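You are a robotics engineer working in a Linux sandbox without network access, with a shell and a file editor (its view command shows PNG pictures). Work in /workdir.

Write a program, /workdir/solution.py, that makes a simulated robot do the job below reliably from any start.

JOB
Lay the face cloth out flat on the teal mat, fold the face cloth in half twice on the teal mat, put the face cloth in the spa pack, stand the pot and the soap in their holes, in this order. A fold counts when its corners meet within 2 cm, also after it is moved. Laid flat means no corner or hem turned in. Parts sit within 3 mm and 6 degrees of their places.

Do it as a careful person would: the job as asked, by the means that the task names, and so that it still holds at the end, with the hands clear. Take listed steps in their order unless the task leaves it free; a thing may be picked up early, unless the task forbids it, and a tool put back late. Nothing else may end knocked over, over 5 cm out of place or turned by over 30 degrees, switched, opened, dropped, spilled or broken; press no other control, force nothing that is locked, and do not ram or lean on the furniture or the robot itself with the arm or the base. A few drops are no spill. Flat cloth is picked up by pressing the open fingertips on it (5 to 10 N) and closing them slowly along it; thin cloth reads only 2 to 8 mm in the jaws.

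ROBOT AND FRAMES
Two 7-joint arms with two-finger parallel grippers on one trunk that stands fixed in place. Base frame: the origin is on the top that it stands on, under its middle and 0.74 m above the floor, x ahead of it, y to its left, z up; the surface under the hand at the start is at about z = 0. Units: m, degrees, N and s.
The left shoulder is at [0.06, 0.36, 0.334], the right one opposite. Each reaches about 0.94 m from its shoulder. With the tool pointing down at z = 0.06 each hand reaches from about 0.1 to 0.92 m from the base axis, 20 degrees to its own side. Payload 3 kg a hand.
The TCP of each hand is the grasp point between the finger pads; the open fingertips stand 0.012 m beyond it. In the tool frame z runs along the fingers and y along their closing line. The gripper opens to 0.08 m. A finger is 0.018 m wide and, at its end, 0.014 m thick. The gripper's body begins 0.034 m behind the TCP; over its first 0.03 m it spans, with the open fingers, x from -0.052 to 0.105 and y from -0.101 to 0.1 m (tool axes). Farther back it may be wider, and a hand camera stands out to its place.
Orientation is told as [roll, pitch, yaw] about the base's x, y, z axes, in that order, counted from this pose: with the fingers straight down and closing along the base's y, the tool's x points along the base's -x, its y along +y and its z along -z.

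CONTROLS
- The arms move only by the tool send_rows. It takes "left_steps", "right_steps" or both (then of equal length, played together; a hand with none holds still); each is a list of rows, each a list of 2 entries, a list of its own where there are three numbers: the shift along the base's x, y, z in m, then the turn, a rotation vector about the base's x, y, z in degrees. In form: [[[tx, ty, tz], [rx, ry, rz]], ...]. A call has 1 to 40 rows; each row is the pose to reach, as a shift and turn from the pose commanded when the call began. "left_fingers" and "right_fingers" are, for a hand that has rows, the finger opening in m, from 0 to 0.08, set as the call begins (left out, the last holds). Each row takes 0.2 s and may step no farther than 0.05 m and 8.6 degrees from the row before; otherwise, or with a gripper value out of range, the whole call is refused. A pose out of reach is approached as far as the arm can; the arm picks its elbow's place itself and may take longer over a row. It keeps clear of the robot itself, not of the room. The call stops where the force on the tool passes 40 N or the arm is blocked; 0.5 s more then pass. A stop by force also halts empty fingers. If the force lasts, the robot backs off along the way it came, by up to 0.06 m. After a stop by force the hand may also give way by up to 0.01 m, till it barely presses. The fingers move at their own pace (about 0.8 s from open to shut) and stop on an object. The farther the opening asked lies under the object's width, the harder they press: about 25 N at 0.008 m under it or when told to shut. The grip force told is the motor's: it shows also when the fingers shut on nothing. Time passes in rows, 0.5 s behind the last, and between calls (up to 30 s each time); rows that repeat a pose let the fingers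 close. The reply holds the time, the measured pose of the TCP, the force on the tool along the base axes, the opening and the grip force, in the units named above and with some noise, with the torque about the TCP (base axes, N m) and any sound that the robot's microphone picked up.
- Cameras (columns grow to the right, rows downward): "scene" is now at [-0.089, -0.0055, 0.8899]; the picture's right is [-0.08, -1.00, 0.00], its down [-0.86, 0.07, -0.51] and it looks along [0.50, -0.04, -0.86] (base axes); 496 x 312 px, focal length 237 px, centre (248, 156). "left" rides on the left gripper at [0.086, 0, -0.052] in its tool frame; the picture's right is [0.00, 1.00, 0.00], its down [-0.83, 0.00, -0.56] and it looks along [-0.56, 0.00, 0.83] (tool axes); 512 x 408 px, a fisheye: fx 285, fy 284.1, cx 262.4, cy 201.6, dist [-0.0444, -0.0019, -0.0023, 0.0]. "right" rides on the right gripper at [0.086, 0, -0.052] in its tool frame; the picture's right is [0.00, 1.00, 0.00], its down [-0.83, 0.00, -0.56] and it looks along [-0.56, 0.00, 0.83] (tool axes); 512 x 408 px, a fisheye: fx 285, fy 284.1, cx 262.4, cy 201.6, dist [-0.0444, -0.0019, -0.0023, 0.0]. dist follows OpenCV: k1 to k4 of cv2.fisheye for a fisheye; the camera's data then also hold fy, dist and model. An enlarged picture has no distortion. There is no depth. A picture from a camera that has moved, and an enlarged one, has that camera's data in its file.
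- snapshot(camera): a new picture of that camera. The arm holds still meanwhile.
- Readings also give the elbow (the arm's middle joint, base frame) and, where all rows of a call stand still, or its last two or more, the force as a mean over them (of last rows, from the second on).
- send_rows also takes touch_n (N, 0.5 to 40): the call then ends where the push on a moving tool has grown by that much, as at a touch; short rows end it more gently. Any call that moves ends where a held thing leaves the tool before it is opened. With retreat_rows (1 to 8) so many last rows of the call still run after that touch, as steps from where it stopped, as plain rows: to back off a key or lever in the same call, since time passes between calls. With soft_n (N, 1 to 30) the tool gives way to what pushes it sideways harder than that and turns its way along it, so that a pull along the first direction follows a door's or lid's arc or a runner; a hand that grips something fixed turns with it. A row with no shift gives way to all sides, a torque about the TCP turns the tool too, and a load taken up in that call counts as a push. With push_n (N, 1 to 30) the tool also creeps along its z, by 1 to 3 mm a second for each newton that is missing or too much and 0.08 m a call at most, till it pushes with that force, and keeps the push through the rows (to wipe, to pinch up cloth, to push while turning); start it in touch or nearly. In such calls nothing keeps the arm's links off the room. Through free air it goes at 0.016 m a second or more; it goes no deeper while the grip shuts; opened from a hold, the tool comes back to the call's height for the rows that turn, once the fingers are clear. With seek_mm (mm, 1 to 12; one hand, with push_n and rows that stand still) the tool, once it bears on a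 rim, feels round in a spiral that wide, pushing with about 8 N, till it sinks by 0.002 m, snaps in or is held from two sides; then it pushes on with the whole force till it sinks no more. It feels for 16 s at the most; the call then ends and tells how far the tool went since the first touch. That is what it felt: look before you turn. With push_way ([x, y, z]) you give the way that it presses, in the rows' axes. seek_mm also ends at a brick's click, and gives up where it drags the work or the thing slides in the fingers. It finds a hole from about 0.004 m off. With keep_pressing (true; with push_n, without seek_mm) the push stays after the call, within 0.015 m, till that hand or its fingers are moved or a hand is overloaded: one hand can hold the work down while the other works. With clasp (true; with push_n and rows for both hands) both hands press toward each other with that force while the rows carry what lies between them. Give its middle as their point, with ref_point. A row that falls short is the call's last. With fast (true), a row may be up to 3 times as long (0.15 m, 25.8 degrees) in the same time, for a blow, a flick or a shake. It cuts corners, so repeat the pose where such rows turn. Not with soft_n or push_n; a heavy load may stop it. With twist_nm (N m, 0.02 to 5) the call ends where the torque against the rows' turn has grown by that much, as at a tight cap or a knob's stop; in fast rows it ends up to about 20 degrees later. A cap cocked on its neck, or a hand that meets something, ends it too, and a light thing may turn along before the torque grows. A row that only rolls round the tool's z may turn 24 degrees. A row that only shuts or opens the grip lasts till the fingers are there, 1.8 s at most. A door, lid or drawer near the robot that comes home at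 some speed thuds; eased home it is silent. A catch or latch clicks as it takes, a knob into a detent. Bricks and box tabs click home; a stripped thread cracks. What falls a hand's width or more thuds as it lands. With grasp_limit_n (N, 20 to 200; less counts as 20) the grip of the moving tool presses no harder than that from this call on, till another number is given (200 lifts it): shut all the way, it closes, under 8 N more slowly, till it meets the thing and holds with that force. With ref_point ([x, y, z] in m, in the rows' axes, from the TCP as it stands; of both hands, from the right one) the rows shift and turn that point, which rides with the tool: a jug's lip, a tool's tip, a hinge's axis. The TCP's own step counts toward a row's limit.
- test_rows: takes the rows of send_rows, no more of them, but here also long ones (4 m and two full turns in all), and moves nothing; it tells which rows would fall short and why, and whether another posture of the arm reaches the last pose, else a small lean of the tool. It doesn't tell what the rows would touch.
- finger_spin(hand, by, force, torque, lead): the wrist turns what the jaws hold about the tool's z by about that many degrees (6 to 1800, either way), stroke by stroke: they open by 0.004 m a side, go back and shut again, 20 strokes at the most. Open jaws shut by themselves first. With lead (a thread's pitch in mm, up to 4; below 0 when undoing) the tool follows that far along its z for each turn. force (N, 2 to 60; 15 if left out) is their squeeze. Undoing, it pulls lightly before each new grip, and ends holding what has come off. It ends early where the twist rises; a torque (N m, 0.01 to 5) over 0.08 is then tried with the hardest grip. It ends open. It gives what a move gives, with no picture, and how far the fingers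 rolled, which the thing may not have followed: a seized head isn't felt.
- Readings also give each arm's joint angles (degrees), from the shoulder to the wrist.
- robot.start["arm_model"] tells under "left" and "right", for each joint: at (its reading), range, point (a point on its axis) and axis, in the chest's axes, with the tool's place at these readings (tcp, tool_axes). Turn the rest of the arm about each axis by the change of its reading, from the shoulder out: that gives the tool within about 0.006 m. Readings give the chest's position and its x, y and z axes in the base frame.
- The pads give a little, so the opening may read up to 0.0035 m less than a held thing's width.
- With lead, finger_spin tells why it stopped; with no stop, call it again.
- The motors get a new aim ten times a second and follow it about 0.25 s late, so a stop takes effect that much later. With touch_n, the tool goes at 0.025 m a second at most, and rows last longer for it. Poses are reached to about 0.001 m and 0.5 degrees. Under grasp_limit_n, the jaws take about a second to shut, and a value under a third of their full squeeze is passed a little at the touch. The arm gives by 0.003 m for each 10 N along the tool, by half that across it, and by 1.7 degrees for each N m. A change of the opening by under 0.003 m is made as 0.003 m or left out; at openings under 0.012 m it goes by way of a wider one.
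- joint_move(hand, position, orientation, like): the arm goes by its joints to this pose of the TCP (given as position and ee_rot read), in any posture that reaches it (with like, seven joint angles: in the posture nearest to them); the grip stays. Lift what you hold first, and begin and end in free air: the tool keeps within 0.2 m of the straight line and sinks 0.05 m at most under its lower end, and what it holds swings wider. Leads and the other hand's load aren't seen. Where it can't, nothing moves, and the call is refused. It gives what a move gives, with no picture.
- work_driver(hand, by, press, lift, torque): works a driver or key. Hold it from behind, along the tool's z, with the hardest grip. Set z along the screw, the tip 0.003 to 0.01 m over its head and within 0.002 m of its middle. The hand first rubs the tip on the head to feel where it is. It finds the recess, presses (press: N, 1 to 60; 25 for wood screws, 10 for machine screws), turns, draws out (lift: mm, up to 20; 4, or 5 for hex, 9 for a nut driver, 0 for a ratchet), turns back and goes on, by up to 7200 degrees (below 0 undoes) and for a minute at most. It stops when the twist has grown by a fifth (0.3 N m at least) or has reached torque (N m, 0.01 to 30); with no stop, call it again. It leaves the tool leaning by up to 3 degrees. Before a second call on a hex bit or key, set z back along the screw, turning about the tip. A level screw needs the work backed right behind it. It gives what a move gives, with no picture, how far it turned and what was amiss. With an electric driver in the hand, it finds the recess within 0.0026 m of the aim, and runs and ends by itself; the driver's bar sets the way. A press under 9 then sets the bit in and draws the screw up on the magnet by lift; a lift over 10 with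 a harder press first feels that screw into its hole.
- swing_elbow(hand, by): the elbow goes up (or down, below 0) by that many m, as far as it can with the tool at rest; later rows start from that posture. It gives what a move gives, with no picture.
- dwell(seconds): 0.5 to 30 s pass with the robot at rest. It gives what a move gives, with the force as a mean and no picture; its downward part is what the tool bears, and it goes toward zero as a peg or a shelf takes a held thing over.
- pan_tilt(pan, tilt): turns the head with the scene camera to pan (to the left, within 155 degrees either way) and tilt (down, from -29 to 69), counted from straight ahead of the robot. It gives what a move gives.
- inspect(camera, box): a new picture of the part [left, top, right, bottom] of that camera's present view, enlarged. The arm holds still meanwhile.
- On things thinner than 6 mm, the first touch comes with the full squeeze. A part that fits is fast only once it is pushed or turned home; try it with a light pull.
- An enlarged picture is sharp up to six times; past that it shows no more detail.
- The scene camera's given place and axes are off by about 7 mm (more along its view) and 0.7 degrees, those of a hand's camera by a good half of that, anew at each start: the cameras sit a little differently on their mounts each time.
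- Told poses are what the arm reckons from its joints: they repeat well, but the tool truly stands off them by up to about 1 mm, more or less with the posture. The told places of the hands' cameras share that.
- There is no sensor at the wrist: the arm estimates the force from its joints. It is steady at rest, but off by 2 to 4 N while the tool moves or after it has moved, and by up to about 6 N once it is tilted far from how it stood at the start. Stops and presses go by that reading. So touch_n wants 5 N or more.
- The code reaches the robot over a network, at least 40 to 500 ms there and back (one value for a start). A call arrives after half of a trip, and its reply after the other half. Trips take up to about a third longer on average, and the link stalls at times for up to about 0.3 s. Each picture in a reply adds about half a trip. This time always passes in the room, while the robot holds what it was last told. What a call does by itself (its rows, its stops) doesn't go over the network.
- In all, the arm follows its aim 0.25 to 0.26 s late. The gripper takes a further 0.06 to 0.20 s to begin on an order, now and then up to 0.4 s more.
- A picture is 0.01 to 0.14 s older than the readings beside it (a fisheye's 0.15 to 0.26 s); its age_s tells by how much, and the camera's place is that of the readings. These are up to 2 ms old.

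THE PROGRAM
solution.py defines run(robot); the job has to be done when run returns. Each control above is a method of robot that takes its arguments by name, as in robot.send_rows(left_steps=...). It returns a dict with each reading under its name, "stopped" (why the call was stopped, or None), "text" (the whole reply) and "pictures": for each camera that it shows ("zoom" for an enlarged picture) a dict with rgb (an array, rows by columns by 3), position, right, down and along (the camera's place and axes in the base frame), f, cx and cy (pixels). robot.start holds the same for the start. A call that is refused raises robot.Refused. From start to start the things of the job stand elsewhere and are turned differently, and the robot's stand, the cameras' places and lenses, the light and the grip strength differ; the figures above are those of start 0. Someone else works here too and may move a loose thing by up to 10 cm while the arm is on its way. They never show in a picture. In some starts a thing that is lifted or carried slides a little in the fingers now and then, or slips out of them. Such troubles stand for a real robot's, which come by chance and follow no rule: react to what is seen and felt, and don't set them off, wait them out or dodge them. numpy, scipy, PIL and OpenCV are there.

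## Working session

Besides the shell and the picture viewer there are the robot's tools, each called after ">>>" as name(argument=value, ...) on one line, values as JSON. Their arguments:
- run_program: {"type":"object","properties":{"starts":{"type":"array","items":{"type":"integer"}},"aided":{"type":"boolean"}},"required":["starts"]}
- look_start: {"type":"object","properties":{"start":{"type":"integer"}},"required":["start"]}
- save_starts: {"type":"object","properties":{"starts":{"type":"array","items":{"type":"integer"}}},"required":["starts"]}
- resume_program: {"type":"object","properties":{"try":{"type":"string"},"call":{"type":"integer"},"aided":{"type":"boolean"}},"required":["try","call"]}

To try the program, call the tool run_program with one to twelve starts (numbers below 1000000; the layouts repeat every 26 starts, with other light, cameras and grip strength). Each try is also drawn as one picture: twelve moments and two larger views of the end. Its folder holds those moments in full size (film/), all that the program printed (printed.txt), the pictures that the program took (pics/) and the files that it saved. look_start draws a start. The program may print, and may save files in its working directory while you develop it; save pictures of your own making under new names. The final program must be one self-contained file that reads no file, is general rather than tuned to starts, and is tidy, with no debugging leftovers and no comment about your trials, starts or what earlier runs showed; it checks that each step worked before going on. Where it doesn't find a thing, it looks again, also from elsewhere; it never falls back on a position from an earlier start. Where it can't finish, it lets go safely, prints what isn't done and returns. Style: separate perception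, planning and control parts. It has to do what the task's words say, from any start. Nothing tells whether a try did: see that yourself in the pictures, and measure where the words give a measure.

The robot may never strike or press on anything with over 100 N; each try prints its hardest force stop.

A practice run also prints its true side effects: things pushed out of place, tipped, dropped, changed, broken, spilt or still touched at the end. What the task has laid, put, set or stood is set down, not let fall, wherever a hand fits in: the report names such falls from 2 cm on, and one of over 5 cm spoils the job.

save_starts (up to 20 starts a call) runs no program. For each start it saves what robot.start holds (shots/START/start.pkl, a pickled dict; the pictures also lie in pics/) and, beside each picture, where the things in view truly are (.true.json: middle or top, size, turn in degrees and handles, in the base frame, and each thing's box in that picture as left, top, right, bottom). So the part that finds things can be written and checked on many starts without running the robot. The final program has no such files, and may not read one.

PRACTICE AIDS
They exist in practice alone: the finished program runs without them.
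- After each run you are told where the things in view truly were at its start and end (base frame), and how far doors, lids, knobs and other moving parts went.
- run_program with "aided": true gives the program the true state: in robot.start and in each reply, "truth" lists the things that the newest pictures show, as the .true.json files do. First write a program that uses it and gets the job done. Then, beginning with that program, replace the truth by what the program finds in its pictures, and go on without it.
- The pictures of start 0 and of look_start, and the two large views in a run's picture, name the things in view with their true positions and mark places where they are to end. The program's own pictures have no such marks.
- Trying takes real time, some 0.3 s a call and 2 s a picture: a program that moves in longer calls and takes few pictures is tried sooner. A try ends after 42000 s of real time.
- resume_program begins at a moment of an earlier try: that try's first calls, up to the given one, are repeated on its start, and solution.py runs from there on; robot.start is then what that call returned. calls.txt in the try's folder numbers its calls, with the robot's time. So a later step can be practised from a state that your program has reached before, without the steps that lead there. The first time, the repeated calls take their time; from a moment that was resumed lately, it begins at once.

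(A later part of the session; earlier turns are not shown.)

View /workdir/view/m.png

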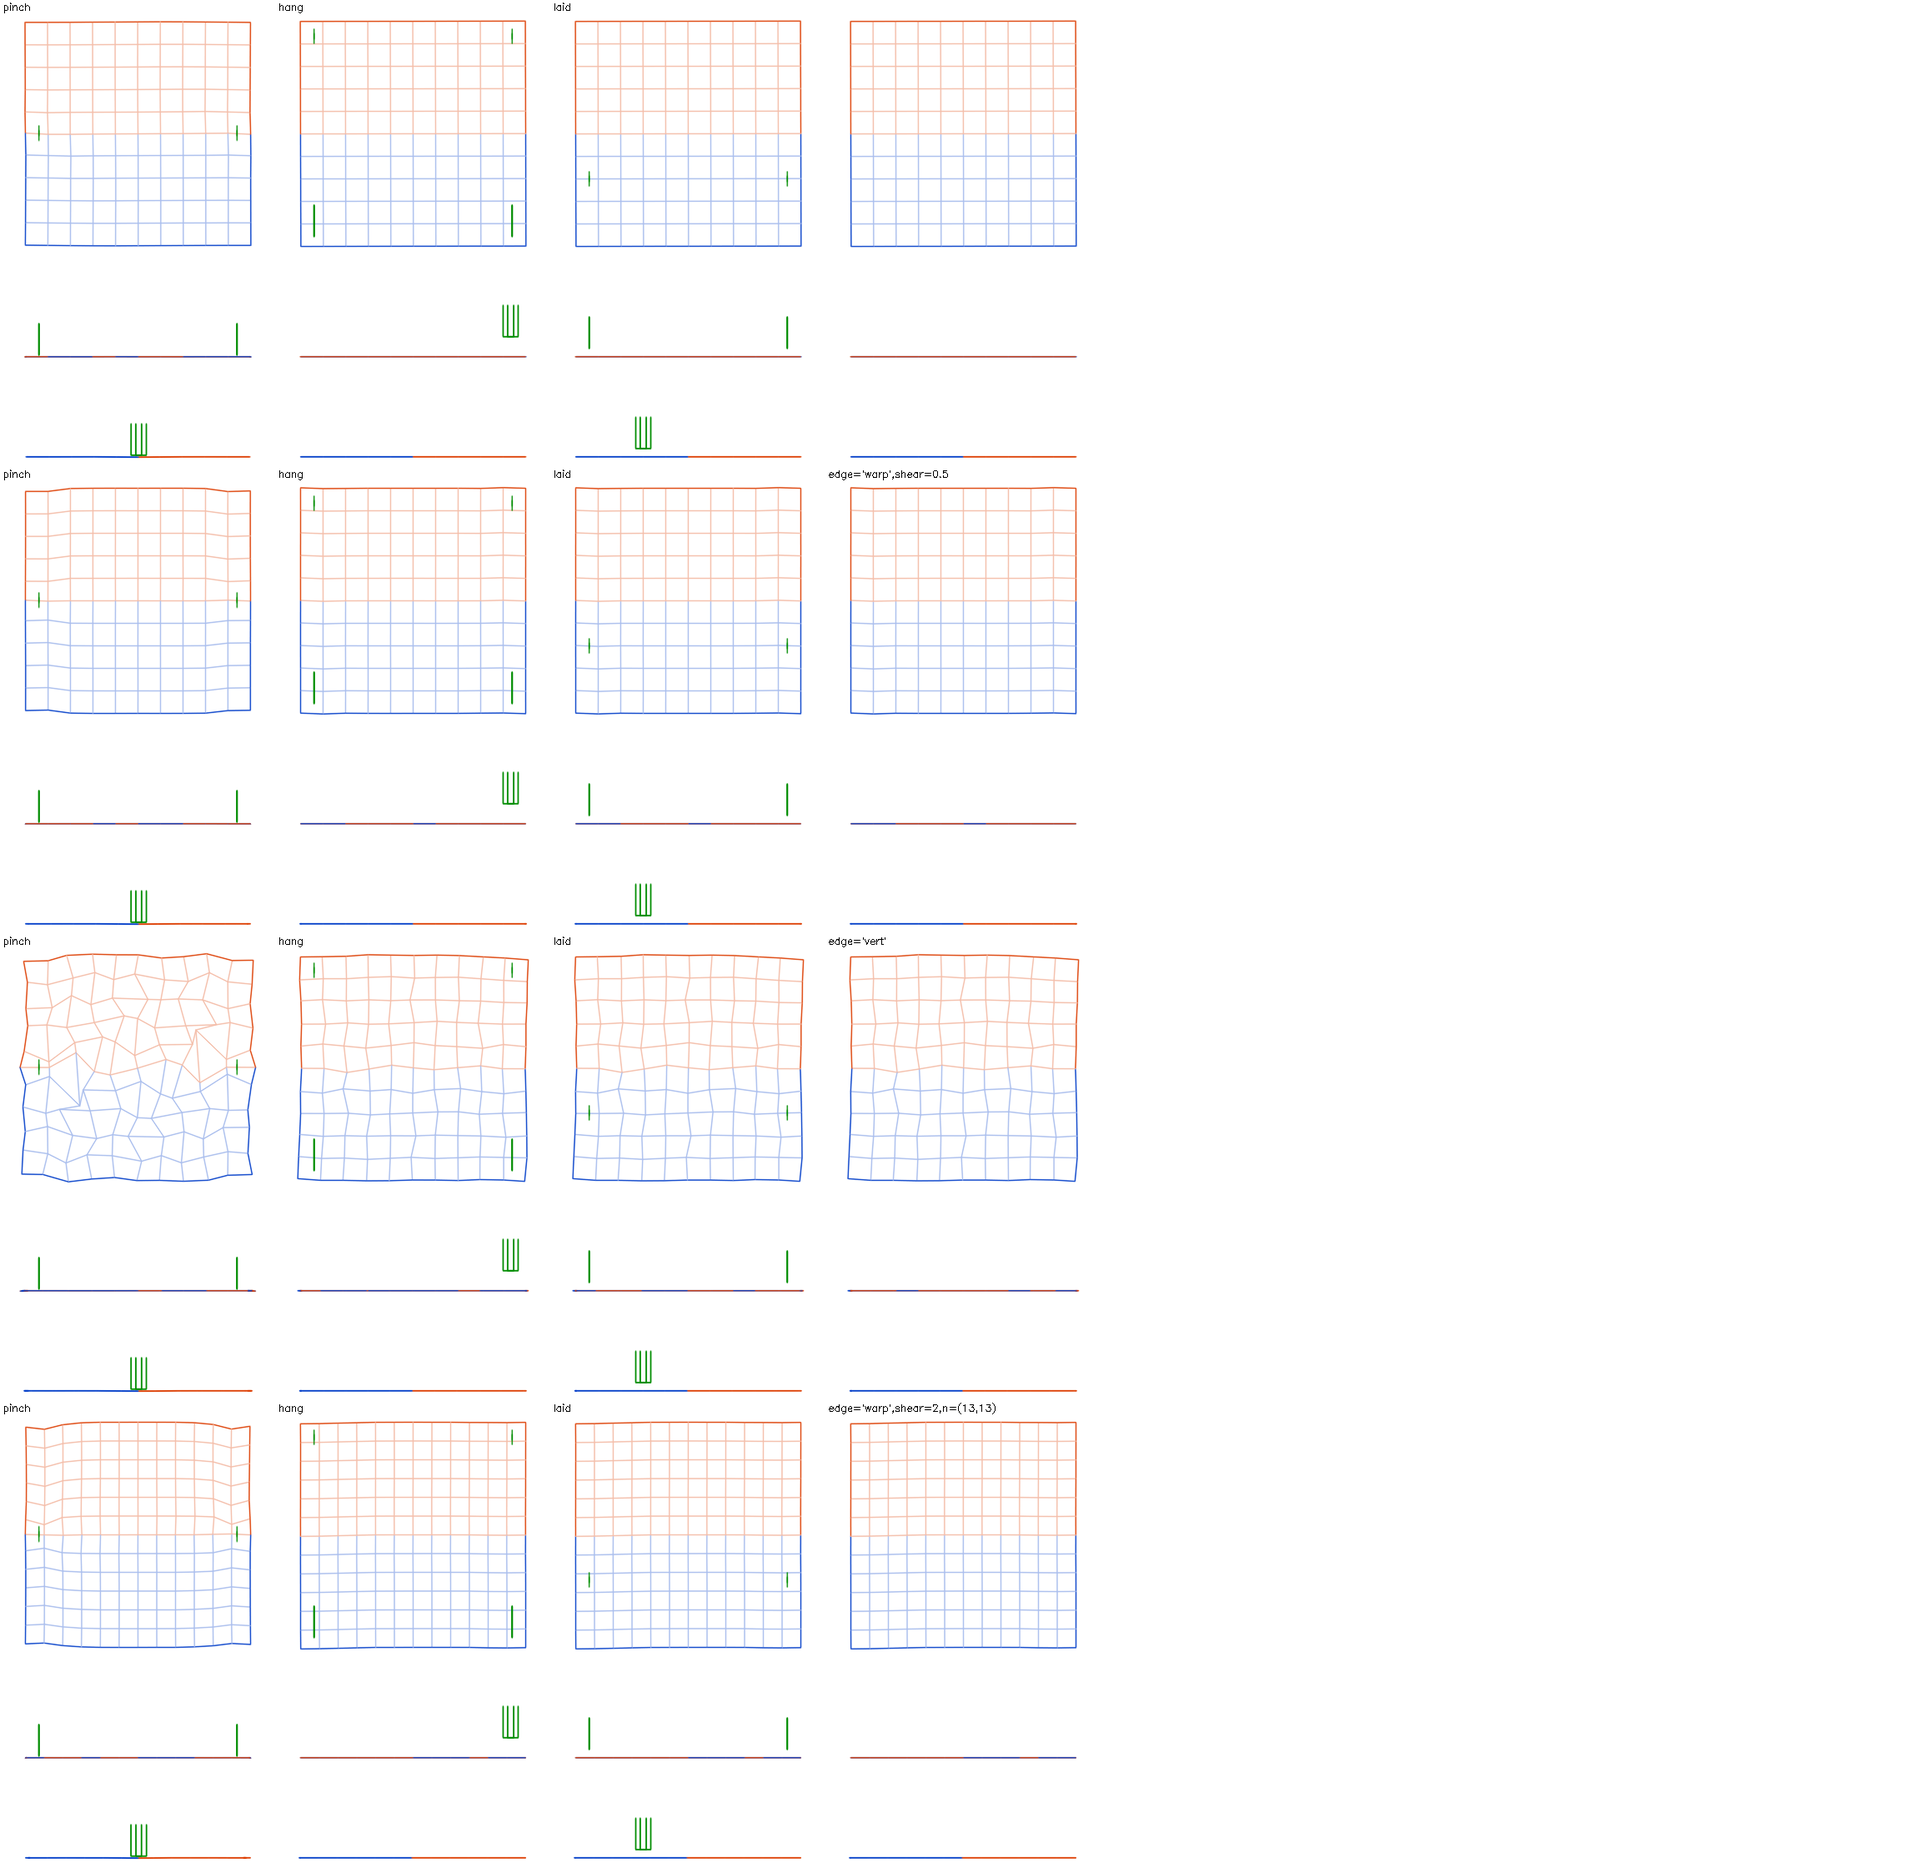

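```bash
cd /workdir; for f in src/p{1,2,3,4,5,6,7,8,9,10,11}.py; do echo "== $f $(wc -l < $f): $(grep -E '^def ' $f | sed 's/def //; s/(.*//' | tr '\n' ' ')"; done; ls runs | sed 's/_start.*//' | uniq -c | tr '\n' ' '; for n in 004 005 006 007 008 009 010 011 012 013 014 015 016 017 018; do echo "#### $n"; cat runs/${n}_start*/log.txt 2>/dev/null | grep -E "^RES" | grep -iE "fold|f1|f2|move|trans|stow" | cut -c1-150 | head -7; done
```

```text
== src/p1.py 19: run 
== src/p2.py 29: run 
== src/p3.py 18: run 
== src/p4.py 31: run 
== src/p5.py 95: truth rep here look pinch_edge pair go lay run 
== src/p6.py 64: pairk pinch_var sides run 
== src/p7.py 46: run 
== src/p8.py 53: run 
== src/p9.py 47: run 
== src/p10.py 64: pinchp fold1b run 
== src/p11.py 45: run 
      1 002       1 003       1 004       1 005       1 006       2 007       6 008       1 009       1 010       8 011      11 012      12 013      12 015      12 016      12 017      12 018      12 019       1 020      12 021      12 022 #### 004
#### 005
#### 006
#### 007
#### 008
#### 009
#### 010
#### 011
#### 012
#### 013
RES fold ('D', 0.012, 0.03, 'mid') 0.36 0.053 [-0.112  0.077  0.   ] [-0.048 -0.016  0.   ]
RES fold2 -0.004 0.045 0.29 0.056 [[-0.093, 0.068, -0.004], [0.038, -0.034, -0.002], [0.033, -0.025, 0.01], [0.023, -0.008, -0.004]]
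RES fold ('B', 0.004, 0.04, 'mid') 0.55 0.02 [ 0.043 -0.009  0.003] [ 0.05  -0.001  0.   ]
RES fold2 0.012 0.04 0.31 0.039 [[0.022, -0.01, -0.004], [0.019, 0.016, -0.004], [-0.02, -0.004, 0.013], [-0.021, -0.002, -0.004]]
RES fold ('A', 0.012, 0.03, 'back') 0.54 0.021 [ 0.01  -0.011  0.01 ] [-0.005  0.01   0.006]
RES fold2 0.012 0.04 0.25 0.049 [[0.003, 0.015, -0.013], [-0.004, -0.016, 0.022], [0.009, -0.024, 0.015], [-0.007, 0.026, -0.023]]
RES fold ('A', 0.012, 0.03, 'high') 0.52 0.021 [ 0.029 -0.006  0.004] [ 0.016 -0.001  0.002]
#### 014
#### 015
RES fold1 0.035 0.045 0.55 0.032 [-0.01   0.003  0.002] [-0.017  0.004  0.   ]
RES fold2 0.06 0.035 25 0.3 0.036 ('rel', [[-5, -8], [-8, -10], [11, -9], [2, 26]], 'max', np.float64(0.038))
RES fold1 0.035 0.028 0.54 0.018 [-0.007  0.007  0.003] [-0.01   0.006 -0.005]
RES fold2 0.06 0.035 25 0.29 0.039 ('rel', [[0, -3], [-6, -9], [8, -8], [-4, 21]], 'max', np.float64(0.031))
RES fold1 0.035 0.028 0.54 0.02 [-0.01   0.006  0.001] [-0.013  0.006  0.   ]
RES fold2 0.045 0.035 0 0.29 0.039 ('rel', [[-5, -6], [-6, -8], [10, -10], [1, 23]], 'max', np.float64(0.034))
RES fold1 0.045 0.028 0.54 0.019 [-0.009  0.004  0.   ] [-0.012  0.001 -0.003]
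#### 016
RES fold1 0.54 0.018 [-5.  7.  2.] [-11.   3.   0.]
RES fold1 0.54 0.019 [-13.  11.   3.] [-12.   8.   0.]
RES fold1 0.53 0.024 [-8. 12.  1.] [-7.  8. -5.]
RES fold1 0.54 0.018 [-9.  7.  4.] [-10.   3.  -3.]
RES fold1 0.54 0.018 [-6. 10.  2.] [-6. 10. -3.]
RES fold1 0.54 0.018 [-6.  8. -3.] [-13.   6.   0.]
RES fold1 0.54 0.017 [-6.  6. -3.] [-10.   3.  -3.]
#### 017
RES f1 variant 3
RES fold1 0.54 0.018 [-6.  6.  1.] [-14.   5.   0.]
RES fold2 0.3 0.043 along [-1, 14, -15, 2] across [-7, -19, 24, 1] max 51
RES land [-5.  9.] bottom moved [0. 0.]
RES f1 variant 2
RES fold1 0.57 0.038 [-278.  -74.    0.] [ 20.  34. -35.]
RES fold2 0.32 0.073 along [47, -4, -54, 12] across [-10, -32, -13, 56] max 101
#### 018
RES fold1 45 0.52 0.017 [-2.  8. -3.] [-10.   7.  -1.]
RES fold2 0.39 0.041 along [172, -56, -64, -52] across [38, -12, -2, -24] max 239 [ 3  3  4 21]
RES fold1 65 0.53 0.02 [-8.  4.  1.] [-15.   4.   0.]
RES fold2 0.53 0.021 along [152, -147, -151, 147] across [-5, -6, 9, 2] max 303 [6 3 3 6]
RES fold1 85 0.53 0.018 [-5.  4. -2.] [-17.   1.   0.]
RES fold2 0.54 0.018 along [152, -150, -151, 148] across [-1, -10, 7, 4] max 303 [5 3 3 7]
RES fold1 45 0.54 0.018 [-9.  7.  1.] [-12.   4.   0.]
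```

```bash
cd /workdir; cat src/p8.py | cut -c1-220; echo ------; sed -n 1,64p src/p10.py | cut -c1-220; echo -----; for n in 013; do for d in runs/${n}_start*; do grep -E "^RES fold" $d/log.txt | cut -c1-150; done; done
```

```text
STARTS=[2,28,80,106,5,31,57,109,12,38,11,37]
F2=[(0,0.04,0),(0,0.04,1),(0,0.04,-1),(0.03,0.04,0),(0.03,0.05,1),(0.03,0.05,-1),(0.055,0.04,0),(0.055,0.05,0),(-0.03,0.04,0),(0,0.032,0),(0.015,0.045,0),(0.045,0.045,1)]
TR=[('spine',-0.004,0.05,12,0),('spine',-0.004,0.065,12,0),('spine',-0.004,0.05,12,1),('spine',-0.004,0.065,12,1),('spine',-0.004,0.04,15,0),('spine',0.02,0.08,0,0),
    ('crease',-0.004,0.05,12,0),('crease',-0.004,0.065,12,1),('corner',-0.004,0.06,12,0),('bow',0.0,0.075,0,0),('open',0.015,0.07,0,0),('spine',-0.004,0.08,10,0)]
def run(robot):
    quiet()
    import time,os; T0=time.time(); st=int(os.getcwd().split('start')[-1]); k=STARTS.index(st)
    r=R(robot)
    yc,c,t=flat(robot,r,st,0.065)
    c,t=fold1(robot,r,yc,c,xe=0.45)
    off,w,sh=F2[k]
    cen=np.array(t['centre'][:2]); L_=(c[0,:2]+c[3,:2])/2; R_=(c[1,:2]+c[2,:2])/2
    n=(L_-R_)/np.linalg.norm(L_-R_); q=np.array([n[1],-n[0]]); mid=(L_+R_)/2
    p=mid+q*((cen-mid)@q+off); yaw=ang(n)-90
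    via(r,{'right':[(0.5,-0.45,0.29,20)]})
    down(r,{'left':(*p,yaw)},z=0.016,fingers={'left':w})
    if sh: stepped(r,'left',w,n*sh)
    else: pinch(r,['left'])
    x=0.51+off; Y=np.array([0,1.0])
    via(r,{'left':[(*p,0.10,yaw),(*p,0.18,yaw)]},step=0.03); c,t=fresh(r,'left'); print('RES hang',F2[k],np.round(c[:,2]*1000),rel(c,Y))
    for d,roll in[(-1,0),(-1,40),(1,40),(1,0)]:
        ye=yc+0.02+d*0.07; zr=0.03+roll*0.0008
        via(r,{'left':[(*r.cmd['left'][0][:2],0.10,0,0,0),(x,ye-d*0.19,0.18,0)]},step=0.035)
        E=(x,ye,zr,0,0,-d*roll)
        via(r,{'left':[(x,ye-d*0.16,0.15,0),(x,ye-d*0.03,zr+0.012,0,0,-d*roll),E]},step=0.025)
        c,t=fresh(r,'left'); print('RES  lay',d,roll,rel(c,Y))
    via(r,{'left':[E]},fingers={'left':0.06})
    kind,over,w,roll,stp=TR[k]
    for rep_ in range(4):
        cen=np.array(t['centre'][:2])
        via(r,{'left':[here(r,'left',0.06),(cen[0]+0.075,cen[1],0.25,0,25)]})
        o=robot.snapshot(camera='left'); t=thing(o,'face cloth'); c=np.array(t['own_corners']); cen=np.array(t['centre'][:2])
        print('RES packet',TR[k] if rep_==0 else '',t['lies_open'],t['top_z'],rel(c,Y))
        if rep_==3: break
        P=cloth_points(o['pictures']['left'],cen,0.02)
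        n={'spine':Y,'crease':np.array([-1.0,0]),'corner':unit(135),'bow':unit(135),'open':-Y}[kind]; q=np.array([n[1],-n[0]])
        band=P[np.abs((P-cen)@q)<(0.02 if kind not in('corner','bow') else 0.04)]; tip=band[np.argmax(band@n)]
        if kind not in('corner','bow'): tip=cen+n*((tip-cen)@n)
        print('tip',tip,(tip-cen)@n)
        p=tip-n*(over+w/2); yaw=ang(n)-90; s=1
        if kind=='bow': p=tip-n*0.03; yaw=-45
        yaw=(yaw+180)%360-180
        if yaw>50 or yaw<-150: yaw=(yaw+360)%360-180; s=-1
        down(r,{'left':(*p,yaw,0,-s*roll)},z=0.012,zs=0.06,fingers={'left':w})
        if rep_==0: robot.snapshot(camera='left')
        if stp: stepped(r,'left',w,-n)
        else: pinch(r,['left'])
        robot.snapshot(camera='left'); p=r.cmd['left'][0][:2].copy(); Lh=0.17 if kind not in('corner','bow') else 0.22
        via(r,{'left':[(*p,0.06,yaw,0,-s*roll),(*(p-n*0.08),0.15,yaw),(*(p-n*0.10),Lh+0.03,yaw)]},step=0.03); c,t=fresh(r,'left'); print('hang',np.round(c[:,2]*1000))
        e=np.array([0.51,yc+0.02])+n*(Lh/2-0.04); E=(*e,0.05,yaw,0,-s*roll)
        via(r,{'left':[(*(e-n*(Lh-0.02)),Lh,yaw),(*(e-n*(Lh-0.045)),Lh-0.025,yaw),(*(e-n*0.02),0.06,*E[3:]),E]},step=0.025); c,t=fresh(r,'left')
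        via(r,{'left':[E]},fingers={'left':0.05})
    print('real',time.time()-T0)
------
STARTS=[2,28,80,106,5,31,57,83,12,38,11,63]
#     w, over, lat, push
F2=[(0.042,0.003,0.025,8),(0.05,0.003,0.025,12),(0.042,-0.002,0.025,12),(0.042,0.003,0.045,12),(0.05,0.003,0.045,8),(0.045,-0.002,0.045,8),
    (0.042,0.003,0.07,8),(0.05,-0.002,0.07,12),(0.045,0.010,0.03,8),(0.036,0.003,0.03,12),(0.045,0.010,0.055,12),(0.055,-0.002,0.035,8)]
def pinchp(r,hands,push):
    still={h:(None,None) for h in hands}
    r.move(still,hold=2,push_n=push); r.show('press')
    r.move(still,push_n=push,fingers={h:0 for h in hands}); r.show('shut')
def fold1b(robot,r,yc,c,L,xe=0.45,w=0.04):
    a=(c[0,:2]+c[3,:2])/2; b=(c[1,:2]+c[2,:2])/2; e=(a-b)/np.linalg.norm(a-b); th=ang(e)
    pl=a-e*0.018; pr=b+e*0.018; sep=np.linalg.norm(pl-pr); m=(pl+pr)/2
    down(r,{'left':(*pl,th-180),'right':(*pr,th)},z=0.016,fingers={'left':w,'right':w}); pinch(r,['left','right'])
    def P(dx,z,l):
        p=pair((xe+dx,yc),sep,90,z); return ((*p[0],0,l),(*p[1],0,-l))
    go(r,[pair(m,sep,th,0.10),pair(m,sep,th,0.17),P(0.17,0.18,L)],step=0.03); rep(r,'hang')
    go(r,[P(0.15,0.14,L),P(0.11,0.11,min(L,50)),P(0.03,0.05,min(L,20)),P(0,0.028,0)],step=0.025)
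    go(r,[P(0,0.028,0)],fingers={'left':0.05,'right':0.05})
    c,t=look(r,yc,'fold1'); print('RES fold1',L,t['lies_open'],t['top_z'],np.round((c[0]-c[3])*1000),np.round((c[1]-c[2])*1000))
    return c,t
def run(robot):
    quiet()
    import time,os; T0=time.time(); st=int(os.getcwd().split('start')[-1]); k=STARTS.index(st)
    r=R(robot); Y=np.array([0,1.0]); X=np.array([1.0,0])
    yc,c,t=flat(robot,r,st,0.065)
    c,t=fold1b(robot,r,yc,c,[45,65,85][k%3])
    w,over,lat,push=F2[k]; inn=over+w/2
    K=(c[0,:2]+c[3,:2])/2; R_=(c[1,:2]+c[2,:2])/2; n=(K-R_)/np.linalg.norm(K-R_); q=np.array([n[1],-n[0]])
    K=K+n*((c[3,:2]-K)@n)
    p=K-n*inn-q*lat; yaw=ang(n)-90
    via(r,{'right':[(0.5,-0.48,0.29,20)]})
    for tr in range(2):
        down(r,{'left':(*p,yaw)},z=0.016,fingers={'left':w}); pinchp(r,['left'],push)
        if r.last['left_width']>0.0062: break
        w+=0.012; inn=over+w/2; p=K-n*inn-q*lat
        via(r,{'left':[here(r,'left',0.0)]},fingers={'left':w}); via(r,{'left':[here(r,'left',0.05)]})
    robot.snapshot(camera='left')
    e=R_-q*lat+n*(inn+w/2+0.010)
    L=[(*(p+(e-p)*f),z,yaw) for f,z in[(0.03,0.04),(0.25,0.09),(0.5,0.11),(0.75,0.095),(0.95,0.06),(1,0.045)]]
    via(r,{'left':L},step=0.02); t=zoom(r,'held'); print('RES held',F2[k],rel(np.array(t['own_corners']),Y)); robot.snapshot(camera='left')
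    via(r,{'left':[L[-1]]},fingers={'left':0.07})
    def above(tag,cen):
        via(r,{'left':[here(r,'left',0.06),(cen[0]+0.075,cen[1],0.25,0,25)]})
        o=robot.snapshot(camera='left'); t=thing(o,'face cloth'); c=np.array(t['own_corners'])
        print('RES',tag,t['lies_open'],t['top_z'],rel(c,Y),np.round(c[:,2]*1000).astype(int)); return c,t,o
    cen=R_+n*0.075-q*0.075
    c,t,o=above('fold2',cen)
    for l in (0.03,0.11):
        if t['top_z']<0.043 and max(c[0,2],c[3,2])<0.032: break
        s=R_-q*l
        via(r,{'left':[(*(s+n*0.11),0.08,yaw),(*(s+n*0.11),0.042,yaw),(*(s+n*0.085),0.038,yaw),(*(s+n*0.055),0.042,yaw),(*(s+n*0.02),0.056,yaw),(*(s+n*0.0),0.056,yaw)]},fingers={'left':0.0},step=0.015)
        c,t,o=above('swept',cen)
    w,over,zr,push=[(0.07,0.012,0.05,12),(0.08,0.006,0.05,12),(0.075,0.015,0.05,16),(0.07,-0.004,0.05,12)][k%4]; inn=over+w/2
    cen=np.array(t['centre'][:2]); P=cloth_points(o['pictures']['left'],cen,0.015); tip=P[np.abs(P[:,0]-cen[0])<0.02][:,1].min()
    p=np.array([cen[0]+[0.0,0.025,0.045][k//4],tip+inn])
    down(r,{'left':(*p,0)},z=0.014,zs=0.06,fingers={'left':w}); pinchp(r,['left'],push); robot.snapshot(camera='left')
    via(r,{'left':[(*p,0.06,0),(*(p+[0,0.06]),0.14,0),(*(p+[0,0.07]),0.22,0)]},step=0.03); zoom(r,'hang')
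    B=thing(robot.start,'spa pack','top'); b=np.array(B['top'][:2]); yaw=B['yaw']%180-90; n=-unit(yaw+90)
    b2=b+(p[0]-cen[0])*unit(yaw); e=b2+n*(0.07-inn-0.008)
    via(r,{'left':[(*(b2-n*0.08),0.22,yaw),(*(b2-n*0.08),0.145,yaw)]})
    E=(*e,zr,yaw)
    via(r,{'left':[(*(b2-n*0.06),0.12,yaw),(*(e-n*0.015),zr+0.01,yaw),E]},step=0.025); robot.snapshot(camera='left')
    via(r,{'left':[E]},fingers={'left':w})
    c,t,o=above('pack %s'%((w,over,push),),b); print('RES off',np.round((t['centre'][:2]-b)*1000))
    print('real',time.time()-T0)
-----
RES fold ('D', 0.012, 0.03, 'mid') 0.36 0.053 [-0.112  0.077  0.   ] [-0.048 -0.016  0.   ]
RES fold2 -0.004 0.045 0.29 0.056 [[-0.093, 0.068, -0.004], [0.038, -0.034, -0.002], [0.033, -0.025, 0.01], [0.023, -0.008, -0.004]]
RES fold ('B', 0.004, 0.04, 'mid') 0.55 0.02 [ 0.043 -0.009  0.003] [ 0.05  -0.001  0.   ]
RES fold2 0.012 0.04 0.31 0.039 [[0.022, -0.01, -0.004], [0.019, 0.016, -0.004], [-0.02, -0.004, 0.013], [-0.021, -0.002, -0.004]]
RES fold ('A', 0.012, 0.03, 'back') 0.54 0.021 [ 0.01  -0.011  0.01 ] [-0.005  0.01   0.006]
RES fold2 0.012 0.04 0.25 0.049 [[0.003, 0.015, -0.013], [-0.004, -0.016, 0.022], [0.009, -0.024, 0.015], [-0.007, 0.026, -0.023]]
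RES fold ('A', 0.012, 0.03, 'high') 0.52 0.021 [ 0.029 -0.006  0.004] [ 0.016 -0.001  0.002]
RES fold2 0.004 0.04 0.3 0.034 [[0.015, -0.01, -0.004], [0.008, 0.032, -0.003], [-0.005, -0.018, 0.012], [-0.016, -0.004, -0.004]]
RES fold ('A', -0.003, 0.025, 'mid') 0.9 0.023 [-0.297 -0.006  0.   ] [-0.233 -0.002  0.004]
RES fold2 0.004 0.04 0.46 0.051 [[-0.15, 0.065, -0.008], [0.002, -0.059, 0.011], [0.007, -0.083, 0.005], [0.142, 0.077, -0.008]]
RES fold ('A', -0.008, 0.045, 'back') 0.48 0.025 [ 0.101 -0.001  0.006] [-0.073 -0.009  0.013]
RES fold2 0.012 0.055 0.27 0.051 [[0.064, -0.013, -0.007], [-0.032, 0.027, -0.006], [0.007, -0.001, 0.03], [-0.04, -0.013, -0.018]]
RES fold ('C', 0.012, 0.03, 'mid') 0.37 0.034 [-0.225  0.062  0.008] [ 0.036 -0.142 -0.018]
RES fold2 0.004 0.04 0.27 0.06 [[-0.041, 0.092, -0.008], [-0.037, -0.106, -0.012], [-0.049, 0.03, 0.03], [0.126, -0.016, -0.01]]
RES fold ('A', -0.003, 0.035, 'mid') 0.53 0.02 [0.017 0.002 0.014] [0.016 0.004 0.01 ]
RES fold2 0.012 0.04 0.35 0.051 [[0.002, 0.053, -0.002], [-0.018, 0.015, 0.032], [0.03, -0.119, -0.015], [-0.014, 0.052, -0.016]]
RES fold ('A', 0.005, 0.03, 'mid') 0.48 0.067 [-0.005  0.229 -0.015] [-0.249 -0.036  0.057]
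RES fold2 -0.004 0.045 0.34 0.068 [[-0.062, 0.154, -0.014], [-0.022, -0.088, 0.023], [0.121, 0.014, -0.003], [-0.037, -0.079, -0.007]]
RES fold ('A', 0.002, 0.022, 'high') 0.81 0.023 [-0.22  -0.035 -0.002] [-0.162 -0.029  0.   ]
RES fold2 -0.004 0.045 0.42 0.044 [[-0.131, 0.039, -0.008], [0.024, -0.049, 0.005], [0.022, -0.074, 0.01], [0.085, 0.084, -0.006]]
RES fold ('A', 0.005, 0.04, 'back') 0.52 0.021 [ 0.022 -0.007  0.008] [ 0.003 -0.006  0.005]
RES fold2 0.012 0.055 0.23 0.054 [[0.011, 0.003, -0.017], [0.002, 0.002, 0.024], [-0.0, -0.016, 0.019], [-0.011, 0.011, -0.026]]
RES fold ('B', 0.01, 0.03, 'mid') 0.43 0.046 [ 0.055 -0.205  0.006] [-0.262  0.078  0.004]
RES fold2 0.012 0.055 0.3 0.049 [[-0.003, -0.066, -0.002], [-0.084, 0.017, 0.012], [0.051, -0.066, -0.006], [0.034, 0.114, -0.006]]
```

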